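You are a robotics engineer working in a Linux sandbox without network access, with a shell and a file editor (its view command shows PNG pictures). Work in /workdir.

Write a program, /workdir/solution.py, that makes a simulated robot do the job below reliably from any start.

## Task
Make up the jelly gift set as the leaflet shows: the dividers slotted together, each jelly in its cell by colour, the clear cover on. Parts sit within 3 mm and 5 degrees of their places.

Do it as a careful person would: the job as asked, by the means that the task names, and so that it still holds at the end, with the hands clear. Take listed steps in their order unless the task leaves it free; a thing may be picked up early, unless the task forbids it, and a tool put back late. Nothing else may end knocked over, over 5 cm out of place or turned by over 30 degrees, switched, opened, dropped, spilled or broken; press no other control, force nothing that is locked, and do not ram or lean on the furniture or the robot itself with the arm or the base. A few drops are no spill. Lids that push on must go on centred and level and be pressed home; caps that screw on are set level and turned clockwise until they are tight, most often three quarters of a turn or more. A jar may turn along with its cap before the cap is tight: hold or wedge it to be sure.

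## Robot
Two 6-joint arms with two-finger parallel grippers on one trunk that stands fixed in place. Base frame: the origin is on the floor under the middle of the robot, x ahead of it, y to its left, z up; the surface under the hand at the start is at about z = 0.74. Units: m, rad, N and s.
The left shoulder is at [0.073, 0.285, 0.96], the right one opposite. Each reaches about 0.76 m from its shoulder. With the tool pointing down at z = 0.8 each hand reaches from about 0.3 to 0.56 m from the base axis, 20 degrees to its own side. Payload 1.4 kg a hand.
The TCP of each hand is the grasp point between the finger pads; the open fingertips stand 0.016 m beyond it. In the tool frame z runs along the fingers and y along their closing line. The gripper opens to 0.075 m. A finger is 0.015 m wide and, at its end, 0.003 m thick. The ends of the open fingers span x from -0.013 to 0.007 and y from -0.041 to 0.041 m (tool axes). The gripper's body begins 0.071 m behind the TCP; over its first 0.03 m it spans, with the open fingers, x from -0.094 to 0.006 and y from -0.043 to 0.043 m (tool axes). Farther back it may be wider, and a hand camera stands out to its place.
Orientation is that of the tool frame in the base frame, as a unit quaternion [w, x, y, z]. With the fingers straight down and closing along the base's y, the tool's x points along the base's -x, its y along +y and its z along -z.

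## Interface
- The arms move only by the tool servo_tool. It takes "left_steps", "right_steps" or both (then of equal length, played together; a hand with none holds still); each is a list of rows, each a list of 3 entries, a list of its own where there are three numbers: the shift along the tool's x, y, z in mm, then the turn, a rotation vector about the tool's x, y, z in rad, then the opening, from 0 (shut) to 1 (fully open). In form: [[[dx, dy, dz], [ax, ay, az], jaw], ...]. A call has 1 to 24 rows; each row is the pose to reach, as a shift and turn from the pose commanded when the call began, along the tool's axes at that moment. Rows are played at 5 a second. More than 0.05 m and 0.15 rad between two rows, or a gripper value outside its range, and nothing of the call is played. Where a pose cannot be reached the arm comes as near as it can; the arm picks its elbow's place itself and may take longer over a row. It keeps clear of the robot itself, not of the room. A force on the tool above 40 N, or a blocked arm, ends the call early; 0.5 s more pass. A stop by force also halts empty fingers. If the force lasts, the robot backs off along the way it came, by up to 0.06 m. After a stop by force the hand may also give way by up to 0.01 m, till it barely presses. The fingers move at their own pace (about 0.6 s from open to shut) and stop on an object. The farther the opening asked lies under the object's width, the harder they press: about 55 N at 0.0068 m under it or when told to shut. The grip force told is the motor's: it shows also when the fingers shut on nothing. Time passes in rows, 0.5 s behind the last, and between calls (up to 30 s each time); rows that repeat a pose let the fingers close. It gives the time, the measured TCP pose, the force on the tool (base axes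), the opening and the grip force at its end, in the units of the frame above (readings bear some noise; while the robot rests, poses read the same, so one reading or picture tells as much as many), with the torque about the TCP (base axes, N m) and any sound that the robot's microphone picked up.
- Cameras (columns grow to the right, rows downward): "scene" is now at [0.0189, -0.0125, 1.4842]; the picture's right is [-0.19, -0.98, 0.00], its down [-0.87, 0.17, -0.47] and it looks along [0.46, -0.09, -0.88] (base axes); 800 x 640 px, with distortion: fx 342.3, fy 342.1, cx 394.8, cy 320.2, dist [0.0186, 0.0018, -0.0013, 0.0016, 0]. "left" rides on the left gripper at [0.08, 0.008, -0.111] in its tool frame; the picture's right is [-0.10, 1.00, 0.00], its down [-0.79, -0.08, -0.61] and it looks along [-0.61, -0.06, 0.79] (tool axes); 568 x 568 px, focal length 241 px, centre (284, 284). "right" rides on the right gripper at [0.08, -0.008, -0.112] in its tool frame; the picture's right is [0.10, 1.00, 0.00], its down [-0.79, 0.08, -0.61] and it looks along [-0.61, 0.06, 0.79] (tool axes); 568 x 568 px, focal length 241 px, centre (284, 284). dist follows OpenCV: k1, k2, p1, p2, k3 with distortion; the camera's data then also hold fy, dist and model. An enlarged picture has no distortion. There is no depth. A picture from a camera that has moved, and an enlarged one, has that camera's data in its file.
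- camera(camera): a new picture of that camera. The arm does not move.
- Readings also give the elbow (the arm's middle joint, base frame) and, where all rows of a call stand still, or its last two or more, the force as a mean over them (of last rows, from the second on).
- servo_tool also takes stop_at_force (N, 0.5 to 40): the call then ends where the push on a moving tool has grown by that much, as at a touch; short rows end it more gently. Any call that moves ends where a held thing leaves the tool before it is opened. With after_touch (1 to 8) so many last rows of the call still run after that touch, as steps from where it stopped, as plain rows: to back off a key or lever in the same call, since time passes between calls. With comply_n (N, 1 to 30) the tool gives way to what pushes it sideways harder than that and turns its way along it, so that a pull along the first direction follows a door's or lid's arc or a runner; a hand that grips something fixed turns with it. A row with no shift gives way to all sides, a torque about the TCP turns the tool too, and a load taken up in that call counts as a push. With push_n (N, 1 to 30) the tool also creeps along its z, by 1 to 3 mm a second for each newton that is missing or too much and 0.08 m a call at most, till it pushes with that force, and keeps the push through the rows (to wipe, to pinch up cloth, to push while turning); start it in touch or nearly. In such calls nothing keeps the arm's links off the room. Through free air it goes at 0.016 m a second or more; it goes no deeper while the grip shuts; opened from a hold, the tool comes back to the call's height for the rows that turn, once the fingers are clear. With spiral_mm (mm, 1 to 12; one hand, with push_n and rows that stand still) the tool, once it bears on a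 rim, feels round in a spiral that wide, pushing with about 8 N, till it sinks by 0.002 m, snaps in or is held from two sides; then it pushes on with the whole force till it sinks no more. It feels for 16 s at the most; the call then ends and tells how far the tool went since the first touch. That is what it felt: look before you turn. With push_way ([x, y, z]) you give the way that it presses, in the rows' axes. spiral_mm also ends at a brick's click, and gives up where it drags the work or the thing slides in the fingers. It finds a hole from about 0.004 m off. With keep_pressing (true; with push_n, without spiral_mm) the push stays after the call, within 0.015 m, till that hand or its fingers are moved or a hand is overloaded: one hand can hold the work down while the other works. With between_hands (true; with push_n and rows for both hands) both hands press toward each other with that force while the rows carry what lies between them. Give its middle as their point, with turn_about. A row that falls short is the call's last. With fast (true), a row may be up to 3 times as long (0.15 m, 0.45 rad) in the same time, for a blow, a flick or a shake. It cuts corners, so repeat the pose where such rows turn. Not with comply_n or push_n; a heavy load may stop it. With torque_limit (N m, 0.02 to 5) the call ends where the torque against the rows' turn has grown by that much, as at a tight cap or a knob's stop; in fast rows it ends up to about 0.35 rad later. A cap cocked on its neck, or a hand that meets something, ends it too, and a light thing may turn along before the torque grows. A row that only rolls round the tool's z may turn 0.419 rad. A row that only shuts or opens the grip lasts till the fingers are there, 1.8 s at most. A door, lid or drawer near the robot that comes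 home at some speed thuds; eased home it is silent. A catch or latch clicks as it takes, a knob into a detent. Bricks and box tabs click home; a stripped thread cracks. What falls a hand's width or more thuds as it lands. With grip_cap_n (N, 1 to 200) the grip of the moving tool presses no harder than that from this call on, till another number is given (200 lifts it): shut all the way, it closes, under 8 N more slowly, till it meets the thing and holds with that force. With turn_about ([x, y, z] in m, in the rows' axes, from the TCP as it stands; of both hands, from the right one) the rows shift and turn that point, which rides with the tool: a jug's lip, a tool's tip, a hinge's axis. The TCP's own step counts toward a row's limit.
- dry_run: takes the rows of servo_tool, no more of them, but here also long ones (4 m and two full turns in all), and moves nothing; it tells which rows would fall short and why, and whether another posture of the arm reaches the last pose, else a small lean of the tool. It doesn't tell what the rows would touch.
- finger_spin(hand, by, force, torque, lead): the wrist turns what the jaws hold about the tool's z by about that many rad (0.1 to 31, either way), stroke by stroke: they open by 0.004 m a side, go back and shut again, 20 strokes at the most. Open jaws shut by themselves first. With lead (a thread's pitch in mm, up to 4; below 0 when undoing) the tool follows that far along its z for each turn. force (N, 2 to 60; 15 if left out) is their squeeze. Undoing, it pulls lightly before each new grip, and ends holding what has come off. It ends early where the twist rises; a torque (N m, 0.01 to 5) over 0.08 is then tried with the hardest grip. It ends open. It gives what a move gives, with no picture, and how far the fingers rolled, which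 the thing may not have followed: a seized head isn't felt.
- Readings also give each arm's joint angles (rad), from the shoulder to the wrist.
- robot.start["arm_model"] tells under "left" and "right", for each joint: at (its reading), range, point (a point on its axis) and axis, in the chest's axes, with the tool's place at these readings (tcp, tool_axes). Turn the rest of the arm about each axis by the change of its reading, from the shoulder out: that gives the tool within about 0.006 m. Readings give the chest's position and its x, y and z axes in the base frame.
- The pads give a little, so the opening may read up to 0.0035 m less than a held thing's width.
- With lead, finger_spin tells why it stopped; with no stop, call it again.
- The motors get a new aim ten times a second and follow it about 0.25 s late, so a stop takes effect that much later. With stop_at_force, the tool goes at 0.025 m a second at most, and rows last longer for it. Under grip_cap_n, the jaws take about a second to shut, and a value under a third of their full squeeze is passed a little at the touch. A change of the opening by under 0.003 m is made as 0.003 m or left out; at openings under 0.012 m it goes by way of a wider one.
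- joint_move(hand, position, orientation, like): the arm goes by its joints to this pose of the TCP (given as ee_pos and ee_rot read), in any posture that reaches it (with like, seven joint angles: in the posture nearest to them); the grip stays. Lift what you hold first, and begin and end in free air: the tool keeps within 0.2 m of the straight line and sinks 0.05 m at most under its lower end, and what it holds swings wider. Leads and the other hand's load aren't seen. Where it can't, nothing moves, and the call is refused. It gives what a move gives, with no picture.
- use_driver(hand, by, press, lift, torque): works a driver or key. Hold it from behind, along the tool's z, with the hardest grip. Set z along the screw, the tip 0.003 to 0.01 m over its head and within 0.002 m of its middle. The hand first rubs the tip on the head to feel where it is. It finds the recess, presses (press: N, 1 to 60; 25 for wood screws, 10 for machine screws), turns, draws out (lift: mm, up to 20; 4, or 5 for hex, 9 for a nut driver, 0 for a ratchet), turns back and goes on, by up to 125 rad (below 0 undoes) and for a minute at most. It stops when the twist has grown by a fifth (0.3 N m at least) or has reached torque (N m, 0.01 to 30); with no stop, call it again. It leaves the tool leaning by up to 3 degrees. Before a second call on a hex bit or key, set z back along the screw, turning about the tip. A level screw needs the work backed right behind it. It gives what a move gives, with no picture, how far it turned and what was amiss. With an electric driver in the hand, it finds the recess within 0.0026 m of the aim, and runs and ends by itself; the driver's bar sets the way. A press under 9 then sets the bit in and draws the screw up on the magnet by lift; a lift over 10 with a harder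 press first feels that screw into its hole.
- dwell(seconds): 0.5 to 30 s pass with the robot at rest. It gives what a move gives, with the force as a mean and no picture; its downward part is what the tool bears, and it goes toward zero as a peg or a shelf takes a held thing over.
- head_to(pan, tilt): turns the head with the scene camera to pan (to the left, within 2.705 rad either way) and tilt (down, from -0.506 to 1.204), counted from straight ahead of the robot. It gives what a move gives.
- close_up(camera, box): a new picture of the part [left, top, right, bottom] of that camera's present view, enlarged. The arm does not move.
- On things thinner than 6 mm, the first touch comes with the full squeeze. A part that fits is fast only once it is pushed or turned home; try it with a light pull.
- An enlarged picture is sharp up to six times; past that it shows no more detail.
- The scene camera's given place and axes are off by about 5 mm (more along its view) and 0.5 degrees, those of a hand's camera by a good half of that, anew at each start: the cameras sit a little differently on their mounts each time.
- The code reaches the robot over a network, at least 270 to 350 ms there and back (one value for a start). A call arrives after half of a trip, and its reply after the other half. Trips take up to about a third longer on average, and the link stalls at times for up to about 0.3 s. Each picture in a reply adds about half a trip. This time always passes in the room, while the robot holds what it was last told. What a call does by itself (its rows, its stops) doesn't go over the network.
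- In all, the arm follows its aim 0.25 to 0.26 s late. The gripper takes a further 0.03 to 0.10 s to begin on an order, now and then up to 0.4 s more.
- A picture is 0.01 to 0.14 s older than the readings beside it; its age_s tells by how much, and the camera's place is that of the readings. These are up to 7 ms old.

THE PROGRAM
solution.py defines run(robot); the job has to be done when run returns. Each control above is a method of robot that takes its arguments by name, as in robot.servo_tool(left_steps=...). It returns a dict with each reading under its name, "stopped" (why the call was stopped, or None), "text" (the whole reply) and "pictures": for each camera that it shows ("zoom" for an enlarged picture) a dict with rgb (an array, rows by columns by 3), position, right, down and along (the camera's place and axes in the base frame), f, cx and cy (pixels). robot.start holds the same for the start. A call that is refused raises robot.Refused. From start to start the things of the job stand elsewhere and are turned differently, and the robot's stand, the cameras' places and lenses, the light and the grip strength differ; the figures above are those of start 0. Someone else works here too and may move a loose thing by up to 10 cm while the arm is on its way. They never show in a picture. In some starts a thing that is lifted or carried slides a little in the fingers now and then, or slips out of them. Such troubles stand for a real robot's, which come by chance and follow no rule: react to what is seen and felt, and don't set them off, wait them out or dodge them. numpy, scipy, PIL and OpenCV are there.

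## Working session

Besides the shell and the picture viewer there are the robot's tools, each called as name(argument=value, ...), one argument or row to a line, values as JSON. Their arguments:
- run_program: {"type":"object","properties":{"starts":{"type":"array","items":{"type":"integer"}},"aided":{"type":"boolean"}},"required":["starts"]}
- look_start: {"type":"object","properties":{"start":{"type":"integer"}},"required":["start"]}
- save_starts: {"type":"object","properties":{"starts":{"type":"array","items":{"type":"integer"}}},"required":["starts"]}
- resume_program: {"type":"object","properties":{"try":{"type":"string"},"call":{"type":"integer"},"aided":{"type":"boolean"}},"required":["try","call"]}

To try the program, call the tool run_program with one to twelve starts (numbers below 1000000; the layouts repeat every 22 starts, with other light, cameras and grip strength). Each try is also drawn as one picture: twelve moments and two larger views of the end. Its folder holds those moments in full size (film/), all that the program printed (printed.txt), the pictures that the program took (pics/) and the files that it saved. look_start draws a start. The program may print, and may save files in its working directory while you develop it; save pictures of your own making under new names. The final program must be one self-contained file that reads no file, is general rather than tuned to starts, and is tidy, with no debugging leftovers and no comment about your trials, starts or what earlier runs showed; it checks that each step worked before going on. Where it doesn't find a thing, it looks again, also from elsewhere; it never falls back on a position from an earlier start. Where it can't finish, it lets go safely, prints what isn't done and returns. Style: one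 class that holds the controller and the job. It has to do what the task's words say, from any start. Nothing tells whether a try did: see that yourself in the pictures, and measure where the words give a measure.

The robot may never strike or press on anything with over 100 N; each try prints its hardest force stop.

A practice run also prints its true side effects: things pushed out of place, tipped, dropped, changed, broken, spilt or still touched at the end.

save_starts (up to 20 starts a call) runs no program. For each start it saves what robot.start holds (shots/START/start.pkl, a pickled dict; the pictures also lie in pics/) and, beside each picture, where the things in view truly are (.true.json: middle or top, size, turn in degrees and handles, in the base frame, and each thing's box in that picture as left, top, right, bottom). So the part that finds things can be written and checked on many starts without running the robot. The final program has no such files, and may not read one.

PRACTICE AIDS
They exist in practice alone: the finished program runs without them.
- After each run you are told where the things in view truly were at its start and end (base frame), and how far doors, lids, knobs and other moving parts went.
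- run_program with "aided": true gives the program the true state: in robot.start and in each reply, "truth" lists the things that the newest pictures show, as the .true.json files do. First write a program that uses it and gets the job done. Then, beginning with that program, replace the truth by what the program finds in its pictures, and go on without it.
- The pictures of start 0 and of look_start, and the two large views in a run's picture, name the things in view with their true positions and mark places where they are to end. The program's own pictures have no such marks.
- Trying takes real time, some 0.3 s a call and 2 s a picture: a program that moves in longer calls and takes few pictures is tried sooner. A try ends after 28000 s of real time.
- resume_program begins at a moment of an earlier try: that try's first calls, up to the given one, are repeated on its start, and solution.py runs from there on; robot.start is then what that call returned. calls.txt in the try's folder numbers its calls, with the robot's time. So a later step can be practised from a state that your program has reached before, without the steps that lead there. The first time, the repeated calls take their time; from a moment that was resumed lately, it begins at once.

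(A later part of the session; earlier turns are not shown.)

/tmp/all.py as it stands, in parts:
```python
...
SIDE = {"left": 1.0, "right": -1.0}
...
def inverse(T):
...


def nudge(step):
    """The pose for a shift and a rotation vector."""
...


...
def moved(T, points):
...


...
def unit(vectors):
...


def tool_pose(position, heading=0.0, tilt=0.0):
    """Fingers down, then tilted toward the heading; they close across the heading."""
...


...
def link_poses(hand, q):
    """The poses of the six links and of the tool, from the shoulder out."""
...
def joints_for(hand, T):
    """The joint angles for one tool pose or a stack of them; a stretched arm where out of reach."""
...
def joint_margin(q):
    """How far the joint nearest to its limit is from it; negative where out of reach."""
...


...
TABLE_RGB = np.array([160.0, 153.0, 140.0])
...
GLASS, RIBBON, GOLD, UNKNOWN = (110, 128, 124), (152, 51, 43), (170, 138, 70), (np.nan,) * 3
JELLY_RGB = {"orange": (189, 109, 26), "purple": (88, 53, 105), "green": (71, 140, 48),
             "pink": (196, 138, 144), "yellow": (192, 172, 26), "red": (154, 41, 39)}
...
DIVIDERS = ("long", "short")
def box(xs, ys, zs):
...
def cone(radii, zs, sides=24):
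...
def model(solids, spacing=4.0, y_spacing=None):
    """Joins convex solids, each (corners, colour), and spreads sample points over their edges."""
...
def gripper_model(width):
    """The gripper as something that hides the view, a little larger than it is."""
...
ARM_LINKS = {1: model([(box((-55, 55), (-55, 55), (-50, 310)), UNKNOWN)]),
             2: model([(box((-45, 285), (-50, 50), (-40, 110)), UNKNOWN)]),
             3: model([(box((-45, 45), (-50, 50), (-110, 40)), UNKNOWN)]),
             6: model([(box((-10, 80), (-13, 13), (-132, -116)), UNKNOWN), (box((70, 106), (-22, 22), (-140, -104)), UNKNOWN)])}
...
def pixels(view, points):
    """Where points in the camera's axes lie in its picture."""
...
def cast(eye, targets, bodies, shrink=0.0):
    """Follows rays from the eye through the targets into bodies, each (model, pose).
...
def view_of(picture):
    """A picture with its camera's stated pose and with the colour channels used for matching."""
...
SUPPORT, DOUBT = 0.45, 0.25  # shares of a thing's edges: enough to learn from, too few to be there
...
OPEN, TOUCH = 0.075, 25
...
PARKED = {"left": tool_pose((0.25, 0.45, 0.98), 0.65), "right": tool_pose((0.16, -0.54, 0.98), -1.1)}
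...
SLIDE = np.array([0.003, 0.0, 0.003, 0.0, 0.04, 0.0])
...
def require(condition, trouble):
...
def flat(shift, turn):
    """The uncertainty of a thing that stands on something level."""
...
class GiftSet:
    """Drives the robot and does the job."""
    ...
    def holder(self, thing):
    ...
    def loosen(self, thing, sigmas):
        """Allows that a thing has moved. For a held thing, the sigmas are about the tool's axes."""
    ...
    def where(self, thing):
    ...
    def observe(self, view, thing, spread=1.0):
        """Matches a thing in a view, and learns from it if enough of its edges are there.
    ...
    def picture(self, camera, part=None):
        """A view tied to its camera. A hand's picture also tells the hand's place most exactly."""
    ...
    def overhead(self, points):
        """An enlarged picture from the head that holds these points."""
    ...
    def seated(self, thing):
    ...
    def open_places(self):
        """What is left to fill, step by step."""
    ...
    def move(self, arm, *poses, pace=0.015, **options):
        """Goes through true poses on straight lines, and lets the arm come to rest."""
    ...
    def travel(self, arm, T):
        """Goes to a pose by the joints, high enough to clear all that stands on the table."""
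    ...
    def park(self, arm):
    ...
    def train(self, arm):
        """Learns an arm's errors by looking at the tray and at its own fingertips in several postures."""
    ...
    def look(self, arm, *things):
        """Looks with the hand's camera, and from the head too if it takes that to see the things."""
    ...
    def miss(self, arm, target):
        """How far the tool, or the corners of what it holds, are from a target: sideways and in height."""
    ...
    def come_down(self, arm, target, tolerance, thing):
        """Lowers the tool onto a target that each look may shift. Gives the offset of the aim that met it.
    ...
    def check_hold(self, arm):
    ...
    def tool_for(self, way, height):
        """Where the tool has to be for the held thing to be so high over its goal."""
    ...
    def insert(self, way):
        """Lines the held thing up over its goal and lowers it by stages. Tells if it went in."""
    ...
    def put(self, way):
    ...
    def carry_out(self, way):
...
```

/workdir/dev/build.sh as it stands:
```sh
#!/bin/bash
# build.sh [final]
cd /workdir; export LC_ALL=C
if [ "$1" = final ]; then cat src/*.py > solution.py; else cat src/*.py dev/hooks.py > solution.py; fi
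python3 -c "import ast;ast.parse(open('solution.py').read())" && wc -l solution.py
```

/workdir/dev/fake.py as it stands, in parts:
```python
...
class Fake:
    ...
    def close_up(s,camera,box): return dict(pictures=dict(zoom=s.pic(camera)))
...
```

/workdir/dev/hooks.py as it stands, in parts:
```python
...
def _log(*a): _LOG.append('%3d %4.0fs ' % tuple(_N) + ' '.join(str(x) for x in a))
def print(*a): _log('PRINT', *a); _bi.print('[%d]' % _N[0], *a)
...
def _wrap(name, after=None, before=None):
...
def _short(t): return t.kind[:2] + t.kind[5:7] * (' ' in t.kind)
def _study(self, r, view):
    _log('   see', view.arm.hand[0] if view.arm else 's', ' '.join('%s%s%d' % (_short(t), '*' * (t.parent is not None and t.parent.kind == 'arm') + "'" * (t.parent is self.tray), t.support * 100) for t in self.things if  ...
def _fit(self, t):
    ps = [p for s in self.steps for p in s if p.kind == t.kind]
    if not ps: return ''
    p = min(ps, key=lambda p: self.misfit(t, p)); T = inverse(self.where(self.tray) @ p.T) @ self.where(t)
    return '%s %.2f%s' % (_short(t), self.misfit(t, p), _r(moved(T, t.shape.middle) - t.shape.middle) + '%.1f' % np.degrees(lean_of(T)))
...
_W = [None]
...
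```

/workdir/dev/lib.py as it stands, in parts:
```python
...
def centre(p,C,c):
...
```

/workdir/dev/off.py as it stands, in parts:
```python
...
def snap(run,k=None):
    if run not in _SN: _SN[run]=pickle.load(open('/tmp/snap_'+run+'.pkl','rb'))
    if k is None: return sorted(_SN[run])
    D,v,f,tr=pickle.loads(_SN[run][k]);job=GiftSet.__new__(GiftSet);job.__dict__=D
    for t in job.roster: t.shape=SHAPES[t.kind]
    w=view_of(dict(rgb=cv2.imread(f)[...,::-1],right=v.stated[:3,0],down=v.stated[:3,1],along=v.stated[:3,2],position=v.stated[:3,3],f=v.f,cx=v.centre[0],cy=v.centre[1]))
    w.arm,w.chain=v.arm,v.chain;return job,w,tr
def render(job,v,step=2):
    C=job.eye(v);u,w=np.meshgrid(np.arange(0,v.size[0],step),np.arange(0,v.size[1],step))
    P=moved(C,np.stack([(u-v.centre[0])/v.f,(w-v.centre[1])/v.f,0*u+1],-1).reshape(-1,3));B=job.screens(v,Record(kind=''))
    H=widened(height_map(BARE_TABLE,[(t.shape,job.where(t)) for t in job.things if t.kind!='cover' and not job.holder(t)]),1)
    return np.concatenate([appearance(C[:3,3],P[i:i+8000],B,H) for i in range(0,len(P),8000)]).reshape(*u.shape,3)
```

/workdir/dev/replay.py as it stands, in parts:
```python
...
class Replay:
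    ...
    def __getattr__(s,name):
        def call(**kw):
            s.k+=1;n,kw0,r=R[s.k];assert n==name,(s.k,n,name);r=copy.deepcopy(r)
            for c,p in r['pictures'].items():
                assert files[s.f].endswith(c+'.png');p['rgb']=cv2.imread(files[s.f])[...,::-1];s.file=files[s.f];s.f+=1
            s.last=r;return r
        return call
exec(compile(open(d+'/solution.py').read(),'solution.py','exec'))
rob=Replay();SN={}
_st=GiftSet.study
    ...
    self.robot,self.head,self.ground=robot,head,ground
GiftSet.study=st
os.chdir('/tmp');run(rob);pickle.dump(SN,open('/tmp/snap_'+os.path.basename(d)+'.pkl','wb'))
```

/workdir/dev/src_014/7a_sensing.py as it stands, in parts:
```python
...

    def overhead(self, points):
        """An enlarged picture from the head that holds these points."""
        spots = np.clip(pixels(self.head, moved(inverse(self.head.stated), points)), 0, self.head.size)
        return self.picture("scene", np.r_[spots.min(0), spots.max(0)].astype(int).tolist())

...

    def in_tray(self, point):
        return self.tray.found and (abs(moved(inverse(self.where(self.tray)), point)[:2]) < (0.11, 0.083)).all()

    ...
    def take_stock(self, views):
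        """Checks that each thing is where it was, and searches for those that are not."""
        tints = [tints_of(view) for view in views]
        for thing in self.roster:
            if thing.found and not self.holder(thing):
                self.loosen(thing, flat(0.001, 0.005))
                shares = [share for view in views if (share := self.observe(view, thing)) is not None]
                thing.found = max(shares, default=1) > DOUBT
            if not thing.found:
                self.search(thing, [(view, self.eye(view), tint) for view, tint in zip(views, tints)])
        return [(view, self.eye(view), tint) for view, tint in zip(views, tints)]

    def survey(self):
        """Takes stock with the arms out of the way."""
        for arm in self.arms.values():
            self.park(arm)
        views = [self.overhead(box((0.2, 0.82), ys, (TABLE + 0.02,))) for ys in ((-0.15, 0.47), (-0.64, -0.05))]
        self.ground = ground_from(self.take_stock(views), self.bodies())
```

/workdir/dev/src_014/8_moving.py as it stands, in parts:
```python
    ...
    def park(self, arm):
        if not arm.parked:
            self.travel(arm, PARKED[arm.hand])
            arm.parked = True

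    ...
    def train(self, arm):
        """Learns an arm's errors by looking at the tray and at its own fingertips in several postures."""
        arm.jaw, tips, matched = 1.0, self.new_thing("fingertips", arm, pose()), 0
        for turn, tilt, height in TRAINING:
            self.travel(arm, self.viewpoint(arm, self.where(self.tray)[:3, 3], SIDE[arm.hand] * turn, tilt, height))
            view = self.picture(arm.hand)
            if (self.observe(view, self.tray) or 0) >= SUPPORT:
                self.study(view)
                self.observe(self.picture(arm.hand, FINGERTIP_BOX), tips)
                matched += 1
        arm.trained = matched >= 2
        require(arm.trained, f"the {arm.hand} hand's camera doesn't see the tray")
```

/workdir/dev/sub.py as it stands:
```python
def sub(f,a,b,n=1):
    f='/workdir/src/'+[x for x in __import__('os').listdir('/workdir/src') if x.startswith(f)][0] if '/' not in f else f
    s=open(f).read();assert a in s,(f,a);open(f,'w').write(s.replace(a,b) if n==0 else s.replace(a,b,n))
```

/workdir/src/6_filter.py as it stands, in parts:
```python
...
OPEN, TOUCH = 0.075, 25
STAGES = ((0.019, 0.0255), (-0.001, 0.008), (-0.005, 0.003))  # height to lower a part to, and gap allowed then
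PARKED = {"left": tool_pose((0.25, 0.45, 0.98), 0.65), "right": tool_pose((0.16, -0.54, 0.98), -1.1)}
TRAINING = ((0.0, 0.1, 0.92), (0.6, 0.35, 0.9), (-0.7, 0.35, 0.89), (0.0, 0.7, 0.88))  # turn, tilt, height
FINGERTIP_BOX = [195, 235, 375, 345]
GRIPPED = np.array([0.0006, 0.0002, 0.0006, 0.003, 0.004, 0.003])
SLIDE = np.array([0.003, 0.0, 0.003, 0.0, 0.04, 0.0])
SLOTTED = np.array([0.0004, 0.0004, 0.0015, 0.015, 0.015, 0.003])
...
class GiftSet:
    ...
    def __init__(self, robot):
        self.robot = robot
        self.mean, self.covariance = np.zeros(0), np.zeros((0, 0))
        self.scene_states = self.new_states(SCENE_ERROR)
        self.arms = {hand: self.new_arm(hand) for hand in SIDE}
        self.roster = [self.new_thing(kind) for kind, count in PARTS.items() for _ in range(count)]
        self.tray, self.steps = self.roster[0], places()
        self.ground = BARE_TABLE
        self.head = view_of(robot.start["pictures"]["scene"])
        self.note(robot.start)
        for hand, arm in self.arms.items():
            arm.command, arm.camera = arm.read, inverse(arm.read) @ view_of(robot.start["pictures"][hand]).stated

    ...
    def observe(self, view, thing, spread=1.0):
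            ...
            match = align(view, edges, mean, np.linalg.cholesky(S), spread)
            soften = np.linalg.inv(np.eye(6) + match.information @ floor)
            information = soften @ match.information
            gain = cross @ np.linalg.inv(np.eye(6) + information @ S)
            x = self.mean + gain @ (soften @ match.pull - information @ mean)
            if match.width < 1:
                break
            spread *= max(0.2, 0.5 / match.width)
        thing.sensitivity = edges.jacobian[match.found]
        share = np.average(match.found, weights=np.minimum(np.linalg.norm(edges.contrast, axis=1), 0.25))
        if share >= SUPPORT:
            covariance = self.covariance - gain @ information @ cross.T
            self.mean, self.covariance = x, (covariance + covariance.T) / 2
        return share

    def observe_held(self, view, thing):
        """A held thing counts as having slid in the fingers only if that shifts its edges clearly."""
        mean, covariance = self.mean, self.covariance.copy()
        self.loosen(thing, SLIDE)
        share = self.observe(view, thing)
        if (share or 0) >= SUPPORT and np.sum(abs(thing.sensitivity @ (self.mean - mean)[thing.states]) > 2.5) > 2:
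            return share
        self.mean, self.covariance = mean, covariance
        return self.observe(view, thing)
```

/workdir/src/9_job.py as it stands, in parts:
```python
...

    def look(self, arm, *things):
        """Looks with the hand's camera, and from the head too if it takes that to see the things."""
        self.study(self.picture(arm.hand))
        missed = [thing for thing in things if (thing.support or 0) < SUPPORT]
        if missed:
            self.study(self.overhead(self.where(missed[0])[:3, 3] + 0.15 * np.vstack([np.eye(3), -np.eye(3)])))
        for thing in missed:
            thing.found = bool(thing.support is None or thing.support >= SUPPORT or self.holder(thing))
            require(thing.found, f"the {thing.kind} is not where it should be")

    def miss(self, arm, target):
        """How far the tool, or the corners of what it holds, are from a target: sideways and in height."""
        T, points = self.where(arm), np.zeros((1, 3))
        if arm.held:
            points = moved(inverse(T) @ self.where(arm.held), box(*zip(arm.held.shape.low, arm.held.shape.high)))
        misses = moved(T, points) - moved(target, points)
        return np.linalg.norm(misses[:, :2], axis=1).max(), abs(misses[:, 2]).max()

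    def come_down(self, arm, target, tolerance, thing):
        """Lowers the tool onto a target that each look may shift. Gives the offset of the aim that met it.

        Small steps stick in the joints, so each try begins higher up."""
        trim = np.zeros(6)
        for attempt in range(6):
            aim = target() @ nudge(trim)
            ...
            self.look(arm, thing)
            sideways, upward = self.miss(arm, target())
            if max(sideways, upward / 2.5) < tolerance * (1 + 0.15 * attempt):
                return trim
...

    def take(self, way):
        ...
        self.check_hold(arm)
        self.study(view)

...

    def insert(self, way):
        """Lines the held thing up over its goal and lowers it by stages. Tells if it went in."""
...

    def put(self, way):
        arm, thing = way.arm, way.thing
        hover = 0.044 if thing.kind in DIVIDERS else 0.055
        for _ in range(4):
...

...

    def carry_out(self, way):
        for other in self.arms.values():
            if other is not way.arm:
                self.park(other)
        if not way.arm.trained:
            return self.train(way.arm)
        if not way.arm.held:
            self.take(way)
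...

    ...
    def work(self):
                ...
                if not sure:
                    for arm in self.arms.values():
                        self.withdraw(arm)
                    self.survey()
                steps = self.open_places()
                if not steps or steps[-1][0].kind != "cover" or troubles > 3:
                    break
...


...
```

```bash
cd /workdir; cat > /tmp/e.py <<'EOF'
import sys; sys.path.insert(0,'dev')
from sub import sub
sub('2','''def model(solids, spacing=4.0, y_spacing=None):
    """Joins convex solids, each (corners, colour), and spreads sample points over their edges."""
''','''def model(solids, spacing=4.0, y_spacing=None, blurred=0):
    """Joins convex solids, each (corners, colour), and spreads sample points over their edges.

    The first few solids may be blurred: they have a colour, but no outline to trust."""
''')
sub('2','if colour is UNKNOWN:','if colour is UNKNOWN or len(planes) <= blurred:')
sub('2','''    """The translucent cup has no outline to trust; the lid and its printed ring have."""
''','''    """The translucent cup, the lid's pale rim, the lid and its printed ring."""
''')
sub('2','''    return model([(cone((16, 20), (0, 43), 12), UNKNOWN), (cone((22.5, 22.5), (43, 44)), rgb),
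                  (cone((13.75, 13.75), (44, 44.02)), pale), (cone((11.75, 11.75), (44.02, 44.04)), rgb)], 5.0)
''','''    return model([(cone((17, 21), (0, 42.8), 16), rgb), (cone((22.5, 22.5), (42.8, 44)), pale),
                  (cone((22.4, 22.4), (44, 44.02)), rgb), (cone((13.75, 13.75), (44.02, 44.04)), pale),
                  (cone((11.75, 11.75), (44.04, 44.06)), rgb)], 5.0, blurred=1)
''')
sub('3','''    colour *= ((0.87''','''    glare = GLARE[0] * np.clip(1 + (facing * unit(targets - eye)).sum(1) / GLARE[1], 0, 1)
    colour += glare[:, None] * (TABLE_RGB - colour)
    colour *= ((0.87''')
sub('3','COMPASS =','GLARE = (0.9, 0.45)\nCOMPASS =')
sub('3','A surface is the darker, the less of the sky it sees."""','A surface is the paler, the more aslant it is seen,\n    and the darker, the less of the sky it sees."""')
EOF
python3 /tmp/e.py; (python3 dev/b1.py "GLARE=(0,.4)" > /tmp/o1 & python3 dev/b1.py > /tmp/o2; wait; python3 dev/b1.py "GLARE=(1,.6)" > /tmp/o3 & python3 dev/b1.py "GLARE=(1,.3)" > /tmp/o4; wait); for i in 1 2 3 4; do grep -v cover /tmp/o$i | sed 's/support//; s/  */ /g'; echo; done
```

```text
('jelly', 0) 91 [0.56 0.86] err [0.2 0.3 0.4 0.5]
('jelly', 1) 91 [0.55 0.85] err [1. 1.8 2.7 6.6]
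('jelly>33', 0) 45 [0.17 0.31] err [0. 0.2 0.2 0.3]
('jelly>33', 1) 45 [0.07 0.18] err [ 4.2 6.8 9.3 12.3]
('long', 0) 48 [0.6 0.89] err [0.3 0.4 0.5 0.5]
('long', 1) 48 [0.47 0.84] err [ 4.5 6.8 8.5 10.5]
('short', 0) 66 [0.56 0.69] err [0.4 0.6 1.4 2.3]
('short', 1) 66 [0.49 0.65] err [ 3. 6.3 8. 11. ]

('jelly', 0) 91 [0.58 0.88] err [0.2 0.3 0.4 0.5]
('jelly', 1) 91 [0.57 0.88] err [1. 1.8 2.8 6.6]
('jelly>33', 0) 45 [0.24 0.43] err [ 0. 0.2 0.3 11.7]
('jelly>33', 1) 45 [0.07 0.46] err [ 4.3 7.5 11.2 15.5]
('long', 0) 48 [0.55 0.64] err [0.3 0.4 0.7 2.3]
('long', 1) 48 [0.47 0.61] err [ 4.2 6.5 8.7 10.4]
('short', 0) 66 [0.39 0.59] err [0.3 0.4 0.9 1.6]
('short', 1) 66 [0.29 0.58] err [ 4.3 6.9 8.5 10.9]

('jelly', 0) 91 [0.6 0.91] err [0.2 0.3 0.4 0.5]
('jelly', 1) 91 [0.59 0.91] err [1. 1.8 2.4 5. ]
('jelly>33', 0) 45 [0.34 0.52] err [ 0.2 0.3 1.8 10.8]
('jelly>33', 1) 45 [0.09 0.58] err [ 3.3 7.5 11.2 14.9]
('long', 0) 48 [0.54 0.61] err [0.3 0.5 0.7 2.9]
('long', 1) 48 [0.48 0.59] err [4.2 6.4 8.4 9.3]
('short', 0) 66 [0.4 0.55] err [0.3 0.4 0.9 2.1]
('short', 1) 66 [0.28 0.54] err [ 4.3 7.1 8.6 10.9]

('jelly', 0) 91 [0.56 0.87] err [0.2 0.3 0.4 0.5]
('jelly', 1) 91 [0.55 0.86] err [1. 1.8 2.7 6.6]
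('jelly>33', 0) 45 [0.22 0.34] err [ 0. 0.2 5.1 12.5]
('jelly>33', 1) 45 [0.07 0.3 ] err [ 4.4 7.5 10.7 15.2]
('long', 0) 48 [0.55 0.64] err [0.3 0.4 0.6 2.3]
('long', 1) 48 [0.5 0.61] err [ 3.8 6.6 8.8 10.7]
('short', 0) 66 [0.39 0.58] err [0.3 0.4 0.9 1.4]
('short', 1) 66 [0.28 0.57] err [ 4.2 6.6 9.1 10.9]
```

```bash
cd /workdir; cat > /tmp/e.py <<'EOF'
import sys; sys.path.insert(0,'dev')
from sub import sub
sub('3','''    glare = GLARE[0] * np.clip(1 + (facing * unit(targets - eye)).sum(1) / GLARE[1], 0, 1)
    colour += glare[:, None] * (TABLE_RGB - colour)
''','')
sub('3','GLARE = (0.9, 0.45)\n','')
sub('3','A surface is the paler, the more aslant it is seen,\n    and the darker, the less of the sky it sees."""','A surface is the darker, the less of the sky it sees."""')
EOF
python3 /tmp/e.py; cat > dev/w1.py <<'EOF'
exec(open('/workdir/dev/off.py').read())
job,v,tr=snap('015_start34',snap('015_start34')[3]);eye=np.array([.019,-.012,1.484])
X,Y=np.meshgrid(np.arange(.24,.8,.02),np.arange(-.66,.5,.02),indexing='ij');P=np.c_[X.ravel(),Y.ravel(),np.full(X.size,.76)]
def show(h,T):
    q=joints_for(h,T);L=link_poses(h,q);B=[(gripper_model(.075),L[-1])]+[(s,L[k]) for k,s in ARM_LINKS.items()]
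    hid=cast(eye,P,B)[0]<1;C=T@job.arms[h].camera
    c=moved(inverse(C),[(.54,-.07,.78),(.4,.1,.78),(.68,.1,.78),(.4,-.24,.78),(.68,-.24,.78)]);px=284+241*c[:,:2]/c[:,2:]
    print(h,T[:3,3].round(2),'q',q.round(2),'margin %.2f'%joint_margin(q),'hidden',hid.sum(),('|y|>=%.2f x<=%.2f'%(abs(P[hid,1]).min(),P[hid,0].max())) if hid.any() else '','cam',C[:3,3].round(2),px.round().astype(int).tolist())
for h in SIDE: show(h,PARKED[h])
for a in eval(sys.argv[1]): show(a[0],tool_pose(a[1],a[2],a[3]))
EOF
python3 dev/w1.py "[('left',(.27,.42,.98),-.7,.8),('left',(.3,.42,.98),-.7,.8),('left',(.3,.45,1.0),-.8,.7),('left',(.25,.45,1.0),-.7,.7),('right',(.2,-.54,1.0),.4,.7),('right',(.2,-.58,1.0),.45,.7),('right',(.17,-.56,1.0),.4,.7),('right',(.25,-.58,1.0),.55,.7)]"; rm -f v/a.png; Z=560 python3 dev/pics.py 34:1 34:3 34:4
```

```text
left [0.25 0.45 0.98] q [-0.67  0.05  1.77  1.32  1.57 -0.02] margin 0.22 hidden 1 |y|>=0.50 x<=0.24 cam [0.18 0.41 1.09] [[-228, 157], [-63, 126], [-25, 294], [-770, -209], [-372, 185]]
right [ 0.16 -0.54  0.98] q [-1.17  0.12  1.7   1.32  1.57 -0.07] margin 0.21 hidden 3 |y|>=0.62 x<=0.24 cam [ 0.12 -0.47  1.09] [[1059, -93], [3237, -2155], [1664, -302], [683, 38], [747, 202]]
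left [0.27 0.42 0.98] q [-0.89 -0.16  2.05  1.28  0.77 -1.6 ] margin 0.26 hidden 0  cam [0.17 0.51 1.  ] [[222, 238], [206, 204], [299, 231], [149, 245], [230, 256]]
left [0.3  0.42 0.98] q [-0.8  -0.11  2.01  1.17  0.77 -1.47] margin 0.36 hidden 0  cam [0.2  0.51 1.  ] [[212, 237], [191, 199], [292, 229], [137, 244], [223, 255]]
left [0.3  0.45 1.  ] q [-0.82  0.03  1.76  1.39  0.87 -1.64] margin 0.14 hidden 0  cam [0.21 0.55 1.03] [[230, 253], [208, 218], [303, 244], [164, 262], [242, 272]]
left [0.25 0.45 1.  ] q [-0.97 -0.1   1.89  1.44  0.88 -1.71] margin 0.09 hidden 0  cam [0.15 0.54 1.03] [[225, 255], [211, 222], [296, 249], [156, 262], [232, 274]]
right [ 0.2  -0.54  1.  ] q [-1.31  0.05  1.73  1.47  0.88 -1.75] margin 0.07 hidden 1 |y|>=0.66 x<=0.24 cam [ 0.08 -0.6   1.03] [[381, 251], [470, 250], [383, 272], [377, 214], [304, 252]]
right [ 0.2  -0.58  1.  ] q [-1.34  0.24  1.53  1.56  0.89 -1.85] margin -0.02 hidden 0  cam [ 0.08 -0.65  1.03] [[380, 255], [462, 256], [379, 274], [381, 221], [306, 255]]
right [ 0.17 -0.56  1.  ] q [-1.43  0.13  1.65  1.56  0.9  -1.9 ] margin -0.03 hidden 1 |y|>=0.66 x<=0.24 cam [ 0.05 -0.62  1.03] [[378, 256], [462, 255], [381, 274], [373, 223], [305, 256]]
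right [ 0.25 -0.58  1.  ] q [-1.19  0.31  1.43  1.54  0.88 -1.79] margin -0.01 hidden 2 |y|>=0.64 x<=0.24 cam [ 0.14 -0.66  1.03] [[373, 253], [452, 256], [367, 273], [382, 216], [297, 250]]
```

View /workdir/v/a.png

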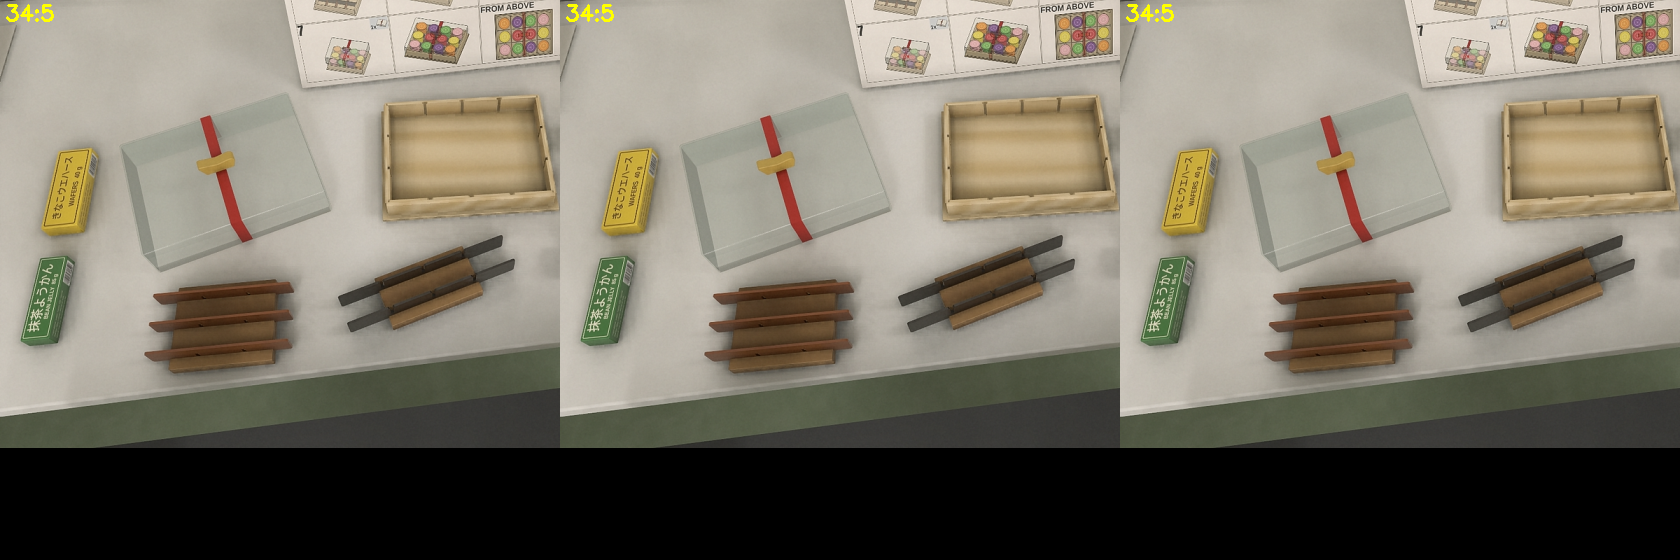

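```bash
cd /workdir; cat > dev/w2.py <<'EOF'
sys_argv=None
exec(open('/workdir/dev/w1.py').read().split("for h in SIDE: show")[0])
for h,ys,hs in(('left',np.arange(.38,.52,.03),np.arange(-1,.1,.1)),('right',-np.arange(.48,.62,.03),np.arange(-.2,.9,.1))):
    C=[]
    for x,y,z,hd,tl in product(np.arange(.18,.42,.03),ys,np.arange(.98,1.2,.03),hs,np.arange(.5,1.2,.1)):
        T=tool_pose((x,y,z),hd,tl)
        if joint_margin(joints_for(h,T))<.15: continue
        E=T@job.arms[h].camera;c=moved(inverse(E),[(.54,-.07,.78),(.4,.1,.78),(.68,.1,.78),(.4,-.24,.78),(.68,-.24,.78)]);px=284+241*c[:,:2]/c[:,2:]
        if px.min()<25 or px[:,0].max()>543 or px[:,1].max()>255 or c[:,2].min()<0: continue
        d=E[:3,3]-(.54,-.07,.78);C.append((d[2]/np.linalg.norm(d)/np.linalg.norm(d)**.5,x,y,z,hd,tl))
    n=0
    for s,x,y,z,hd,tl in sorted(C)[::-1]:
        T=tool_pose((x,y,z),hd,tl);L=link_poses(h,joints_for(h,T))
        hid=cast(eye,P,[(gripper_model(.075),L[-1])]+[(s,L[k]) for k,s in ARM_LINKS.items()])[0]<1
        if (hid&(P[:,1]>-.62)&(P[:,1]<.46)).sum(): continue
        print('%.2f hd %.1f tilt %.1f'%(s,hd,tl),end=' ');show(h,T);n+=1
        if n==3: break
EOF
python3 dev/w2.py
```

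```text
0.66 hd -0.5 tilt 0.7 left [0.39 0.38 1.13] q [-0.41  0.07  1.21  1.38  1.04 -0.78] margin 0.15 hidden 3 |y|>=0.48 x<=0.26 cam [0.28 0.45 1.16] [[150, 179], [118, 88], [244, 180], [46, 177], [165, 222]]
0.65 hd -0.4 tilt 0.7 left [0.36 0.38 1.13] q [-0.44 -0.07  1.35  1.34  1.07 -0.7 ] margin 0.19 hidden 0  cam [0.24 0.44 1.16] [[139, 178], [119, 90], [235, 185], [26, 170], [149, 221]]
0.65 hd -0.5 tilt 0.6 left [0.39 0.38 1.1 ] q [-0.37  0.08  1.3   1.35  1.13 -0.77] margin 0.18 hidden 4 |y|>=0.46 x<=0.26 cam [0.28 0.45 1.15] [[156, 211], [131, 130], [248, 212], [56, 209], [169, 250]]
0.51 hd 0.3 tilt 0.7 right [ 0.24 -0.48  1.04] q [-1.07 -0.19  1.8   1.36  0.89 -1.31] margin 0.17 hidden 3 |y|>=0.62 x<=0.24 cam [ 0.12 -0.53  1.07] [[398, 225], [506, 216], [404, 253], [387, 171], [312, 231]]
0.49 hd 0.3 tilt 0.8 right [ 0.24 -0.48  1.04] q [-1.14 -0.2   1.84  1.36  0.78 -1.38] margin 0.17 hidden 2 |y|>=0.64 x<=0.24 cam [ 0.11 -0.53  1.06] [[404, 205], [517, 197], [408, 233], [395, 149], [315, 211]]
0.49 hd 0.4 tilt 0.9 right [ 0.27 -0.48  1.04] q [-1.09 -0.11  1.81  1.34  0.68 -1.44] margin 0.19 hidden 3 |y|>=0.62 x<=0.24 cam [ 0.15 -0.54  1.05] [[398, 182], [509, 179], [396, 212], [401, 119], [305, 184]]
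```

```bash
cd /workdir; cat > /tmp/e.py <<'EOF'
import sys,re; sys.path.insert(0,'dev')
from sub import sub
def cut(f,a,b,new):
    import os
    f='/workdir/src/'+[x for x in os.listdir('/workdir/src') if x.startswith(f)][0];s=open(f).read();i=s.index(a);j=s.index(b,i) if b else len(s);open(f,'w').write(s[:i]+new+s[j:])
cut('6','STAGES =','TRAINING','''WATCHING = {"left": tool_pose((0.34, 0.4, 1.11), -0.45, 0.72), "right": tool_pose((0.24, -0.49, 1.035), 0.3, 0.75)}
ASIDE = {"left": tool_pose((0.3, 0.47, 0.88), 0.6, 0.2), "right": tool_pose((0.3, -0.58, 0.88), -0.85, 0.2)}
''')
sub('6','0.0, 0.04, 0.0])','0.0, 0.05, 0.0])')
sub('6','''        self.head = view_of(robot.start["pictures"]["scene"])
''','''        self.lenses = {camera: view_of(picture) for camera, picture in robot.start["pictures"].items()}
''')
sub('6','view_of(robot.start["pictures"][hand]).stated','self.lenses[hand].stated')
sub('6','        thing.sensitivity = edges.jacobian[match.found]\n','')
cut('6','    def observe_held',None,'''    def observe_any(self, thing, views, hypotheses):
        """Tries hypotheses, each (function that sets it up, handicap), and keeps the one that the views fit best."""
        before, outcomes = (self.mean, self.covariance, thing.parent, thing.T), []
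        for (set_up, handicap), first in product(hypotheses, range(len(views))):
            self.mean, self.covariance, thing.parent, thing.T = before[0].copy(), before[1].copy(), *before[2:]
            set_up()
            shares = [self.observe(view, thing) for view in views[first:] + views[:first]]
            outcomes.append((sum(filter(None, shares)) - handicap, shares, self.mean, self.covariance, thing.parent, thing.T))
        _, shares, self.mean, self.covariance, thing.parent, thing.T = max(outcomes, key=lambda outcome: outcome[0])
        return shares
''')
cut('7a','    def overhead','    def in_tray','''    def close_up(self, camera, points):
        """An enlarged picture that holds these points."""
        lens, arm = self.lenses[camera], self.arms.get(camera)
        eye = self.where(arm) @ arm.camera if arm else lens.stated
        spots = np.clip(pixels(lens, moved(inverse(eye), points)), 0, lens.size)
        low = np.minimum(spots.min(0), lens.size - 60)
        return self.picture(camera, np.r_[low, np.maximum(spots.max(0), low + 60)].astype(int).tolist())

    def side_views(self, spot):
        """Enlarged pictures of a spot from the head and from the hands that watch."""
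        cameras = ["scene"] + [hand for hand, arm in self.arms.items() if arm.parked and arm.trained and not arm.held]
        return [self.close_up(camera, spot + 0.13 * np.vstack([np.eye(3), -np.eye(3)])) for camera in cameras]

    def study(self, views):
        """Matches all things in the views, the large and near ones first, and notes their best support."""
        shares = {id(thing): [] for thing in self.things}
        for view in views:
            eye = self.eye(view)[:3, 3]
            for thing in sorted(self.things, key=lambda t: np.linalg.norm(self.where(t)[:3, 3] - eye) / t.shape.radius):
                if thing is not self.load:
                    shares[id(thing)].append(self.observe(view, thing))
        if thing := self.load:
            slides = [(lambda: None, 0)] + [(lambda: self.loosen(thing, SLIDE), 0.15)] * (len(views) > 1)
            shares[id(thing)] = self.observe_any(thing, views, slides)
        for thing in self.things:
            thing.support = max((share for share in shares[id(thing)] if share is not None), default=None)

''')
sub('7a','self.overhead(box(','self.close_up("scene", box(')
sub('7a','''            if thing.found and not self.holder(thing):
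''','''            if thing.found and not self.holder(thing) and not (thing.kind in DIVIDERS and self.seated(thing)):
''')
sub('8','self.travel(arm, PARKED[arm.hand])','self.travel(arm, (ASIDE if arm.held else WATCHING)[arm.hand])')
sub('8','self.study(view)','self.study([view])')
cut('9','    def look(','    def miss','''    def look(self, arm, thing):
        """Looks with the hand's camera, and from the sides too if the hand holds something or misses the thing."""
        views = [self.picture(arm.hand)]
        if not arm.held:
            self.study(views)
        if arm.held or (thing.support or 0) < SUPPORT:
            self.study(self.side_views(self.where(arm.held or thing)[:3, 3]) + views * bool(arm.held))
        thing.found = bool(thing.support is None or thing.support >= SUPPORT or thing is arm.held)
        require(thing.found, f"the {thing.kind} is not where it should be")

''')
sub('9','(1 + 0.15 * attempt)','(1 + 0.25 * attempt)')
sub('9','self.study(view)','self.study([view])')
cut('9','    def insert(','    def put(','''    def lower(self, way, trim, heights, gap):
        """Lowers the held thing to one height after the other, until all of it is within a gap of its goal."""
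        for height in heights:
            if self.miss(way.arm, self.tool_for(way, 0))[1] > gap:
                self.move(way.arm, self.tool_for(way, height) @ nudge(trim), pace=0.004, stop_at_force=TOUCH)
                self.check_hold(way.arm)
                self.loosen(self.tray, flat(0.001, 0.005))
                self.look(way.arm, way.base or way.thing)
        return self.miss(way.arm, self.tool_for(way, 0))[1] < max(gap, 0.004)

    def insert(self, way):
        """Lines the held thing up over its goal and lowers it. Tells if it went in."""
        slotted = way.base and way.thing.kind not in JELLY_RGB
        height, tolerance = (0.034, 0.001) if slotted else (0.0, 0.0012)
        trim = self.come_down(way.arm, lambda: self.tool_for(way, height), tolerance, way.base or way.thing)
        return self.lower(way, trim, (0.02, 0.016), 0.0255) and self.lower(way, trim, (-0.001, -0.005), 0.002)

''')
sub('9','hover = 0.044 if thing.kind in DIVIDERS else 0.055','hover = 0.046 if thing.kind in DIVIDERS else 0.055')
cut('9','    def carry_out','        if not way.arm.held','''    def carry_out(self, way):
        for other in self.arms.values():
            if other is not way.arm:
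                self.park(other)
''')
sub('9','''                steps = self.open_places()
''','''                for arm in self.arms.values():
                    if not arm.trained:
                        self.train(arm)
                steps = self.open_places()
''')
sub('9','troubles > 3','troubles > 5')
sub('8','''        arm.trained = matched >= 2
''','''        self.park(arm)
        arm.trained = matched >= 2
''')
EOF
python3 /tmp/e.py
python3 - <<'EOF'
s=open('/workdir/dev/hooks.py').read()
i=s.index('def _study');j=s.index('def _fit')
s=s[:i]+'''_SH = {}
def _study(self, r, views):
    _log('   see', ''.join(v.arm.hand[0] if v.arm else 's' for v in views), ' '.join('%s%s%s' % (_short(t), '*' * (t is self.load) + "'" * (t.parent is self.tray), '/'.join('-' if x is None else '%d' % (x * 100) for x in _SH[id(t)]) if t is self.load or t is self.tray else '%d' % (t.support * 100)) for t in self.things if t.support is not None and (t is self.load or t is self.tray or (_W[0] and t is _W[0].thing) or t.support < .45 and t.kind not in DIVIDERS and t.parent is not None)))
_wrap('study', before=lambda s, views: _SH.update({id(s.tray): []}))
def _any(s, r, thing, views, *a, **k): _SH[id(thing)] = r
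_wrap('observe_any', _any)
'''+s[j:]
s=s.replace("    return r\nGiftSet.observe","    if thing is self.tray and id(thing) in _SH: _SH[id(thing)].append(r)\n    return r\nGiftSet.observe")
open('/workdir/dev/hooks.py','w').write(s)
s=open('/workdir/dev/replay.py').read()
i=s.index('def st(');j=s.index('GiftSet.study=st')
s=s[:i]+'''_pic=GiftSet.picture
def pic(self,*a,**k):
    v=_pic(self,*a,**k);v.file=rob.file;return v
GiftSet.picture=pic
def st(self,views):
    _st(self,views)
    robot,lenses,ground=self.robot,self.lenses,self.ground;self.robot=self.lenses=self.ground=None
    vs=[copy.copy(v) for v in views]
    for v in vs: v.rgb=v.channels=None
    shapes=[t.shape for t in self.roster]
    for t in self.roster: t.shape=None
    SN[rob.k]=pickle.dumps((self.__dict__,vs,None,rob.last.get('truth')))
    for t,s in zip(self.roster,shapes): t.shape=s
    self.robot,self.lenses,self.ground=robot,lenses,ground
'''+s[j:]
open('/workdir/dev/replay.py','w').write(s)
s=open('/workdir/dev/off.py').read()
i=s.index('    w=view_of(dict(rgb=cv2.imread(f)');j=s.index('def render')
s=s[:i]+'''    W=[]
    for u in v if f is None else [v]:
        w=view_of(dict(rgb=cv2.imread(f or u.file)[...,::-1],right=u.stated[:3,0],down=u.stated[:3,1],along=u.stated[:3,2],position=u.stated[:3,3],f=u.f,cx=u.centre[0],cy=u.centre[1]))
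        w.arm,w.chain=u.arm,u.chain;W.append(w)
    job.views=W;return job,W[-1],tr
'''+s[j:]
open('/workdir/dev/off.py','w').write(s)
EOF
dev/build.sh; cat dev/fake.py | head -40; timeout 900 python3 dev/fake.py 0 2>&1 | tail -8
```

```text
1342 solution.py
# kinematic fake robot: catches Python errors; pictures are the survey's, later matches are faked
import pickle,sys,os
exec(compile(open('/workdir/solution.py').read(),'solution.py','exec'))
exec(open('/workdir/dev/util.py').read())
from scipy.spatial.transform import Rotation as Rot
class Fake:
    Refused=KeyError
    def __init__(s,i):
        s.i=i;s.start=pickle.load(open(f'/workdir/shots/{i}/start.pkl','rb'));s.n=0;s.w={h:.075 for h in SIDE};s.t=0
        s.T={h:pose(s.start[h+'_ee_pos'],Rot.from_quat(np.roll(s.start[h+'_ee_rot'],-1)).as_matrix()) for h in SIDE}
    def reply(s):
        r=dict(stopped=None,text='',time=s.t)
        for h,T in s.T.items(): r.update({h+'_ee_pos':T[:3,3],h+'_ee_rot':np.roll(Rot.from_matrix(T[:3,:3]).as_quat(),1),h+'_joint angles':np.insert(joints_for(h,T),2,0),h+'_width':s.w[h],h+'_contact_force':[0,0,0]})
        return r
    def servo_tool(s,left_steps=None,right_steps=None,**k):
        h,rows=('left',left_steps) if left_steps else ('right',right_steps);assert 1<=len(rows)<=24;P=s.T[h]
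        for p,a,j in rows:
            T=s.T[h]@nudge(np.r_[np.array(p)/1e3,a]);d=step_between(P,T);assert np.linalg.norm(d[:3])<.05 and np.linalg.norm(d[3:])<.15 and 0<=j<=1 and type(j) is float;P=T
            if joint_margin(joints_for(h,T))<0: _log('LIMIT',joints_for(h,T).round(2));_bi.print('LIMIT',_N[0],joints_for(h,T).round(2))
        s.T[h]=P;s.w[h]=max(j*.075,WAY[0].width if j==0 else 0);s.t+=.5+.2*len(rows);return s.reply()
    def pic(s,c):
        if c=='scene': s.n+=1;return load(f'/workdir/sv/{s.i}/{"rl"[s.n%2]}.pk')
        p=load(f'/workdir/sv/{s.i}/R1.pk');C=s.T[c]@run.job.arms[c].camera;p.update(position=C[:3,3],right=C[:3,0],down=C[:3,1],along=C[:3,2]);return p
    def close_up(s,camera,box): return dict(pictures=dict(zoom=s.pic(camera)))
    def camera(s,camera): return dict(pictures={camera:s.pic(camera)})
WAY=[None];_wrap('carry_out',before=lambda s,w:WAY.__setitem__(0,w))
_o2=GiftSet.observe
def ob(s,v,t,*a,**k):
    if s.robot.r.n<=2 and not v.arm: return _o2(s,v,t,*a,**k)
    t.sensitivity=np.zeros((1,6));return .9
GiftSet.observe=ob
os.chdir('/tmp')
for i in map(int,sys.argv[1:]): _LOG.clear();run(Fake(i))
calls 424, 457 s, cpu 16 s; found 21; misfits co0.00 sh0.00 sh0.00 sh0.00 lo0.00 lo0.00 or0.00 or0.00 pu0.00 pu0.00 gr0.00 gr0.00 pi0.00 pi0.00 ye0.00 ye0.00 re0.00 re0.00
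```

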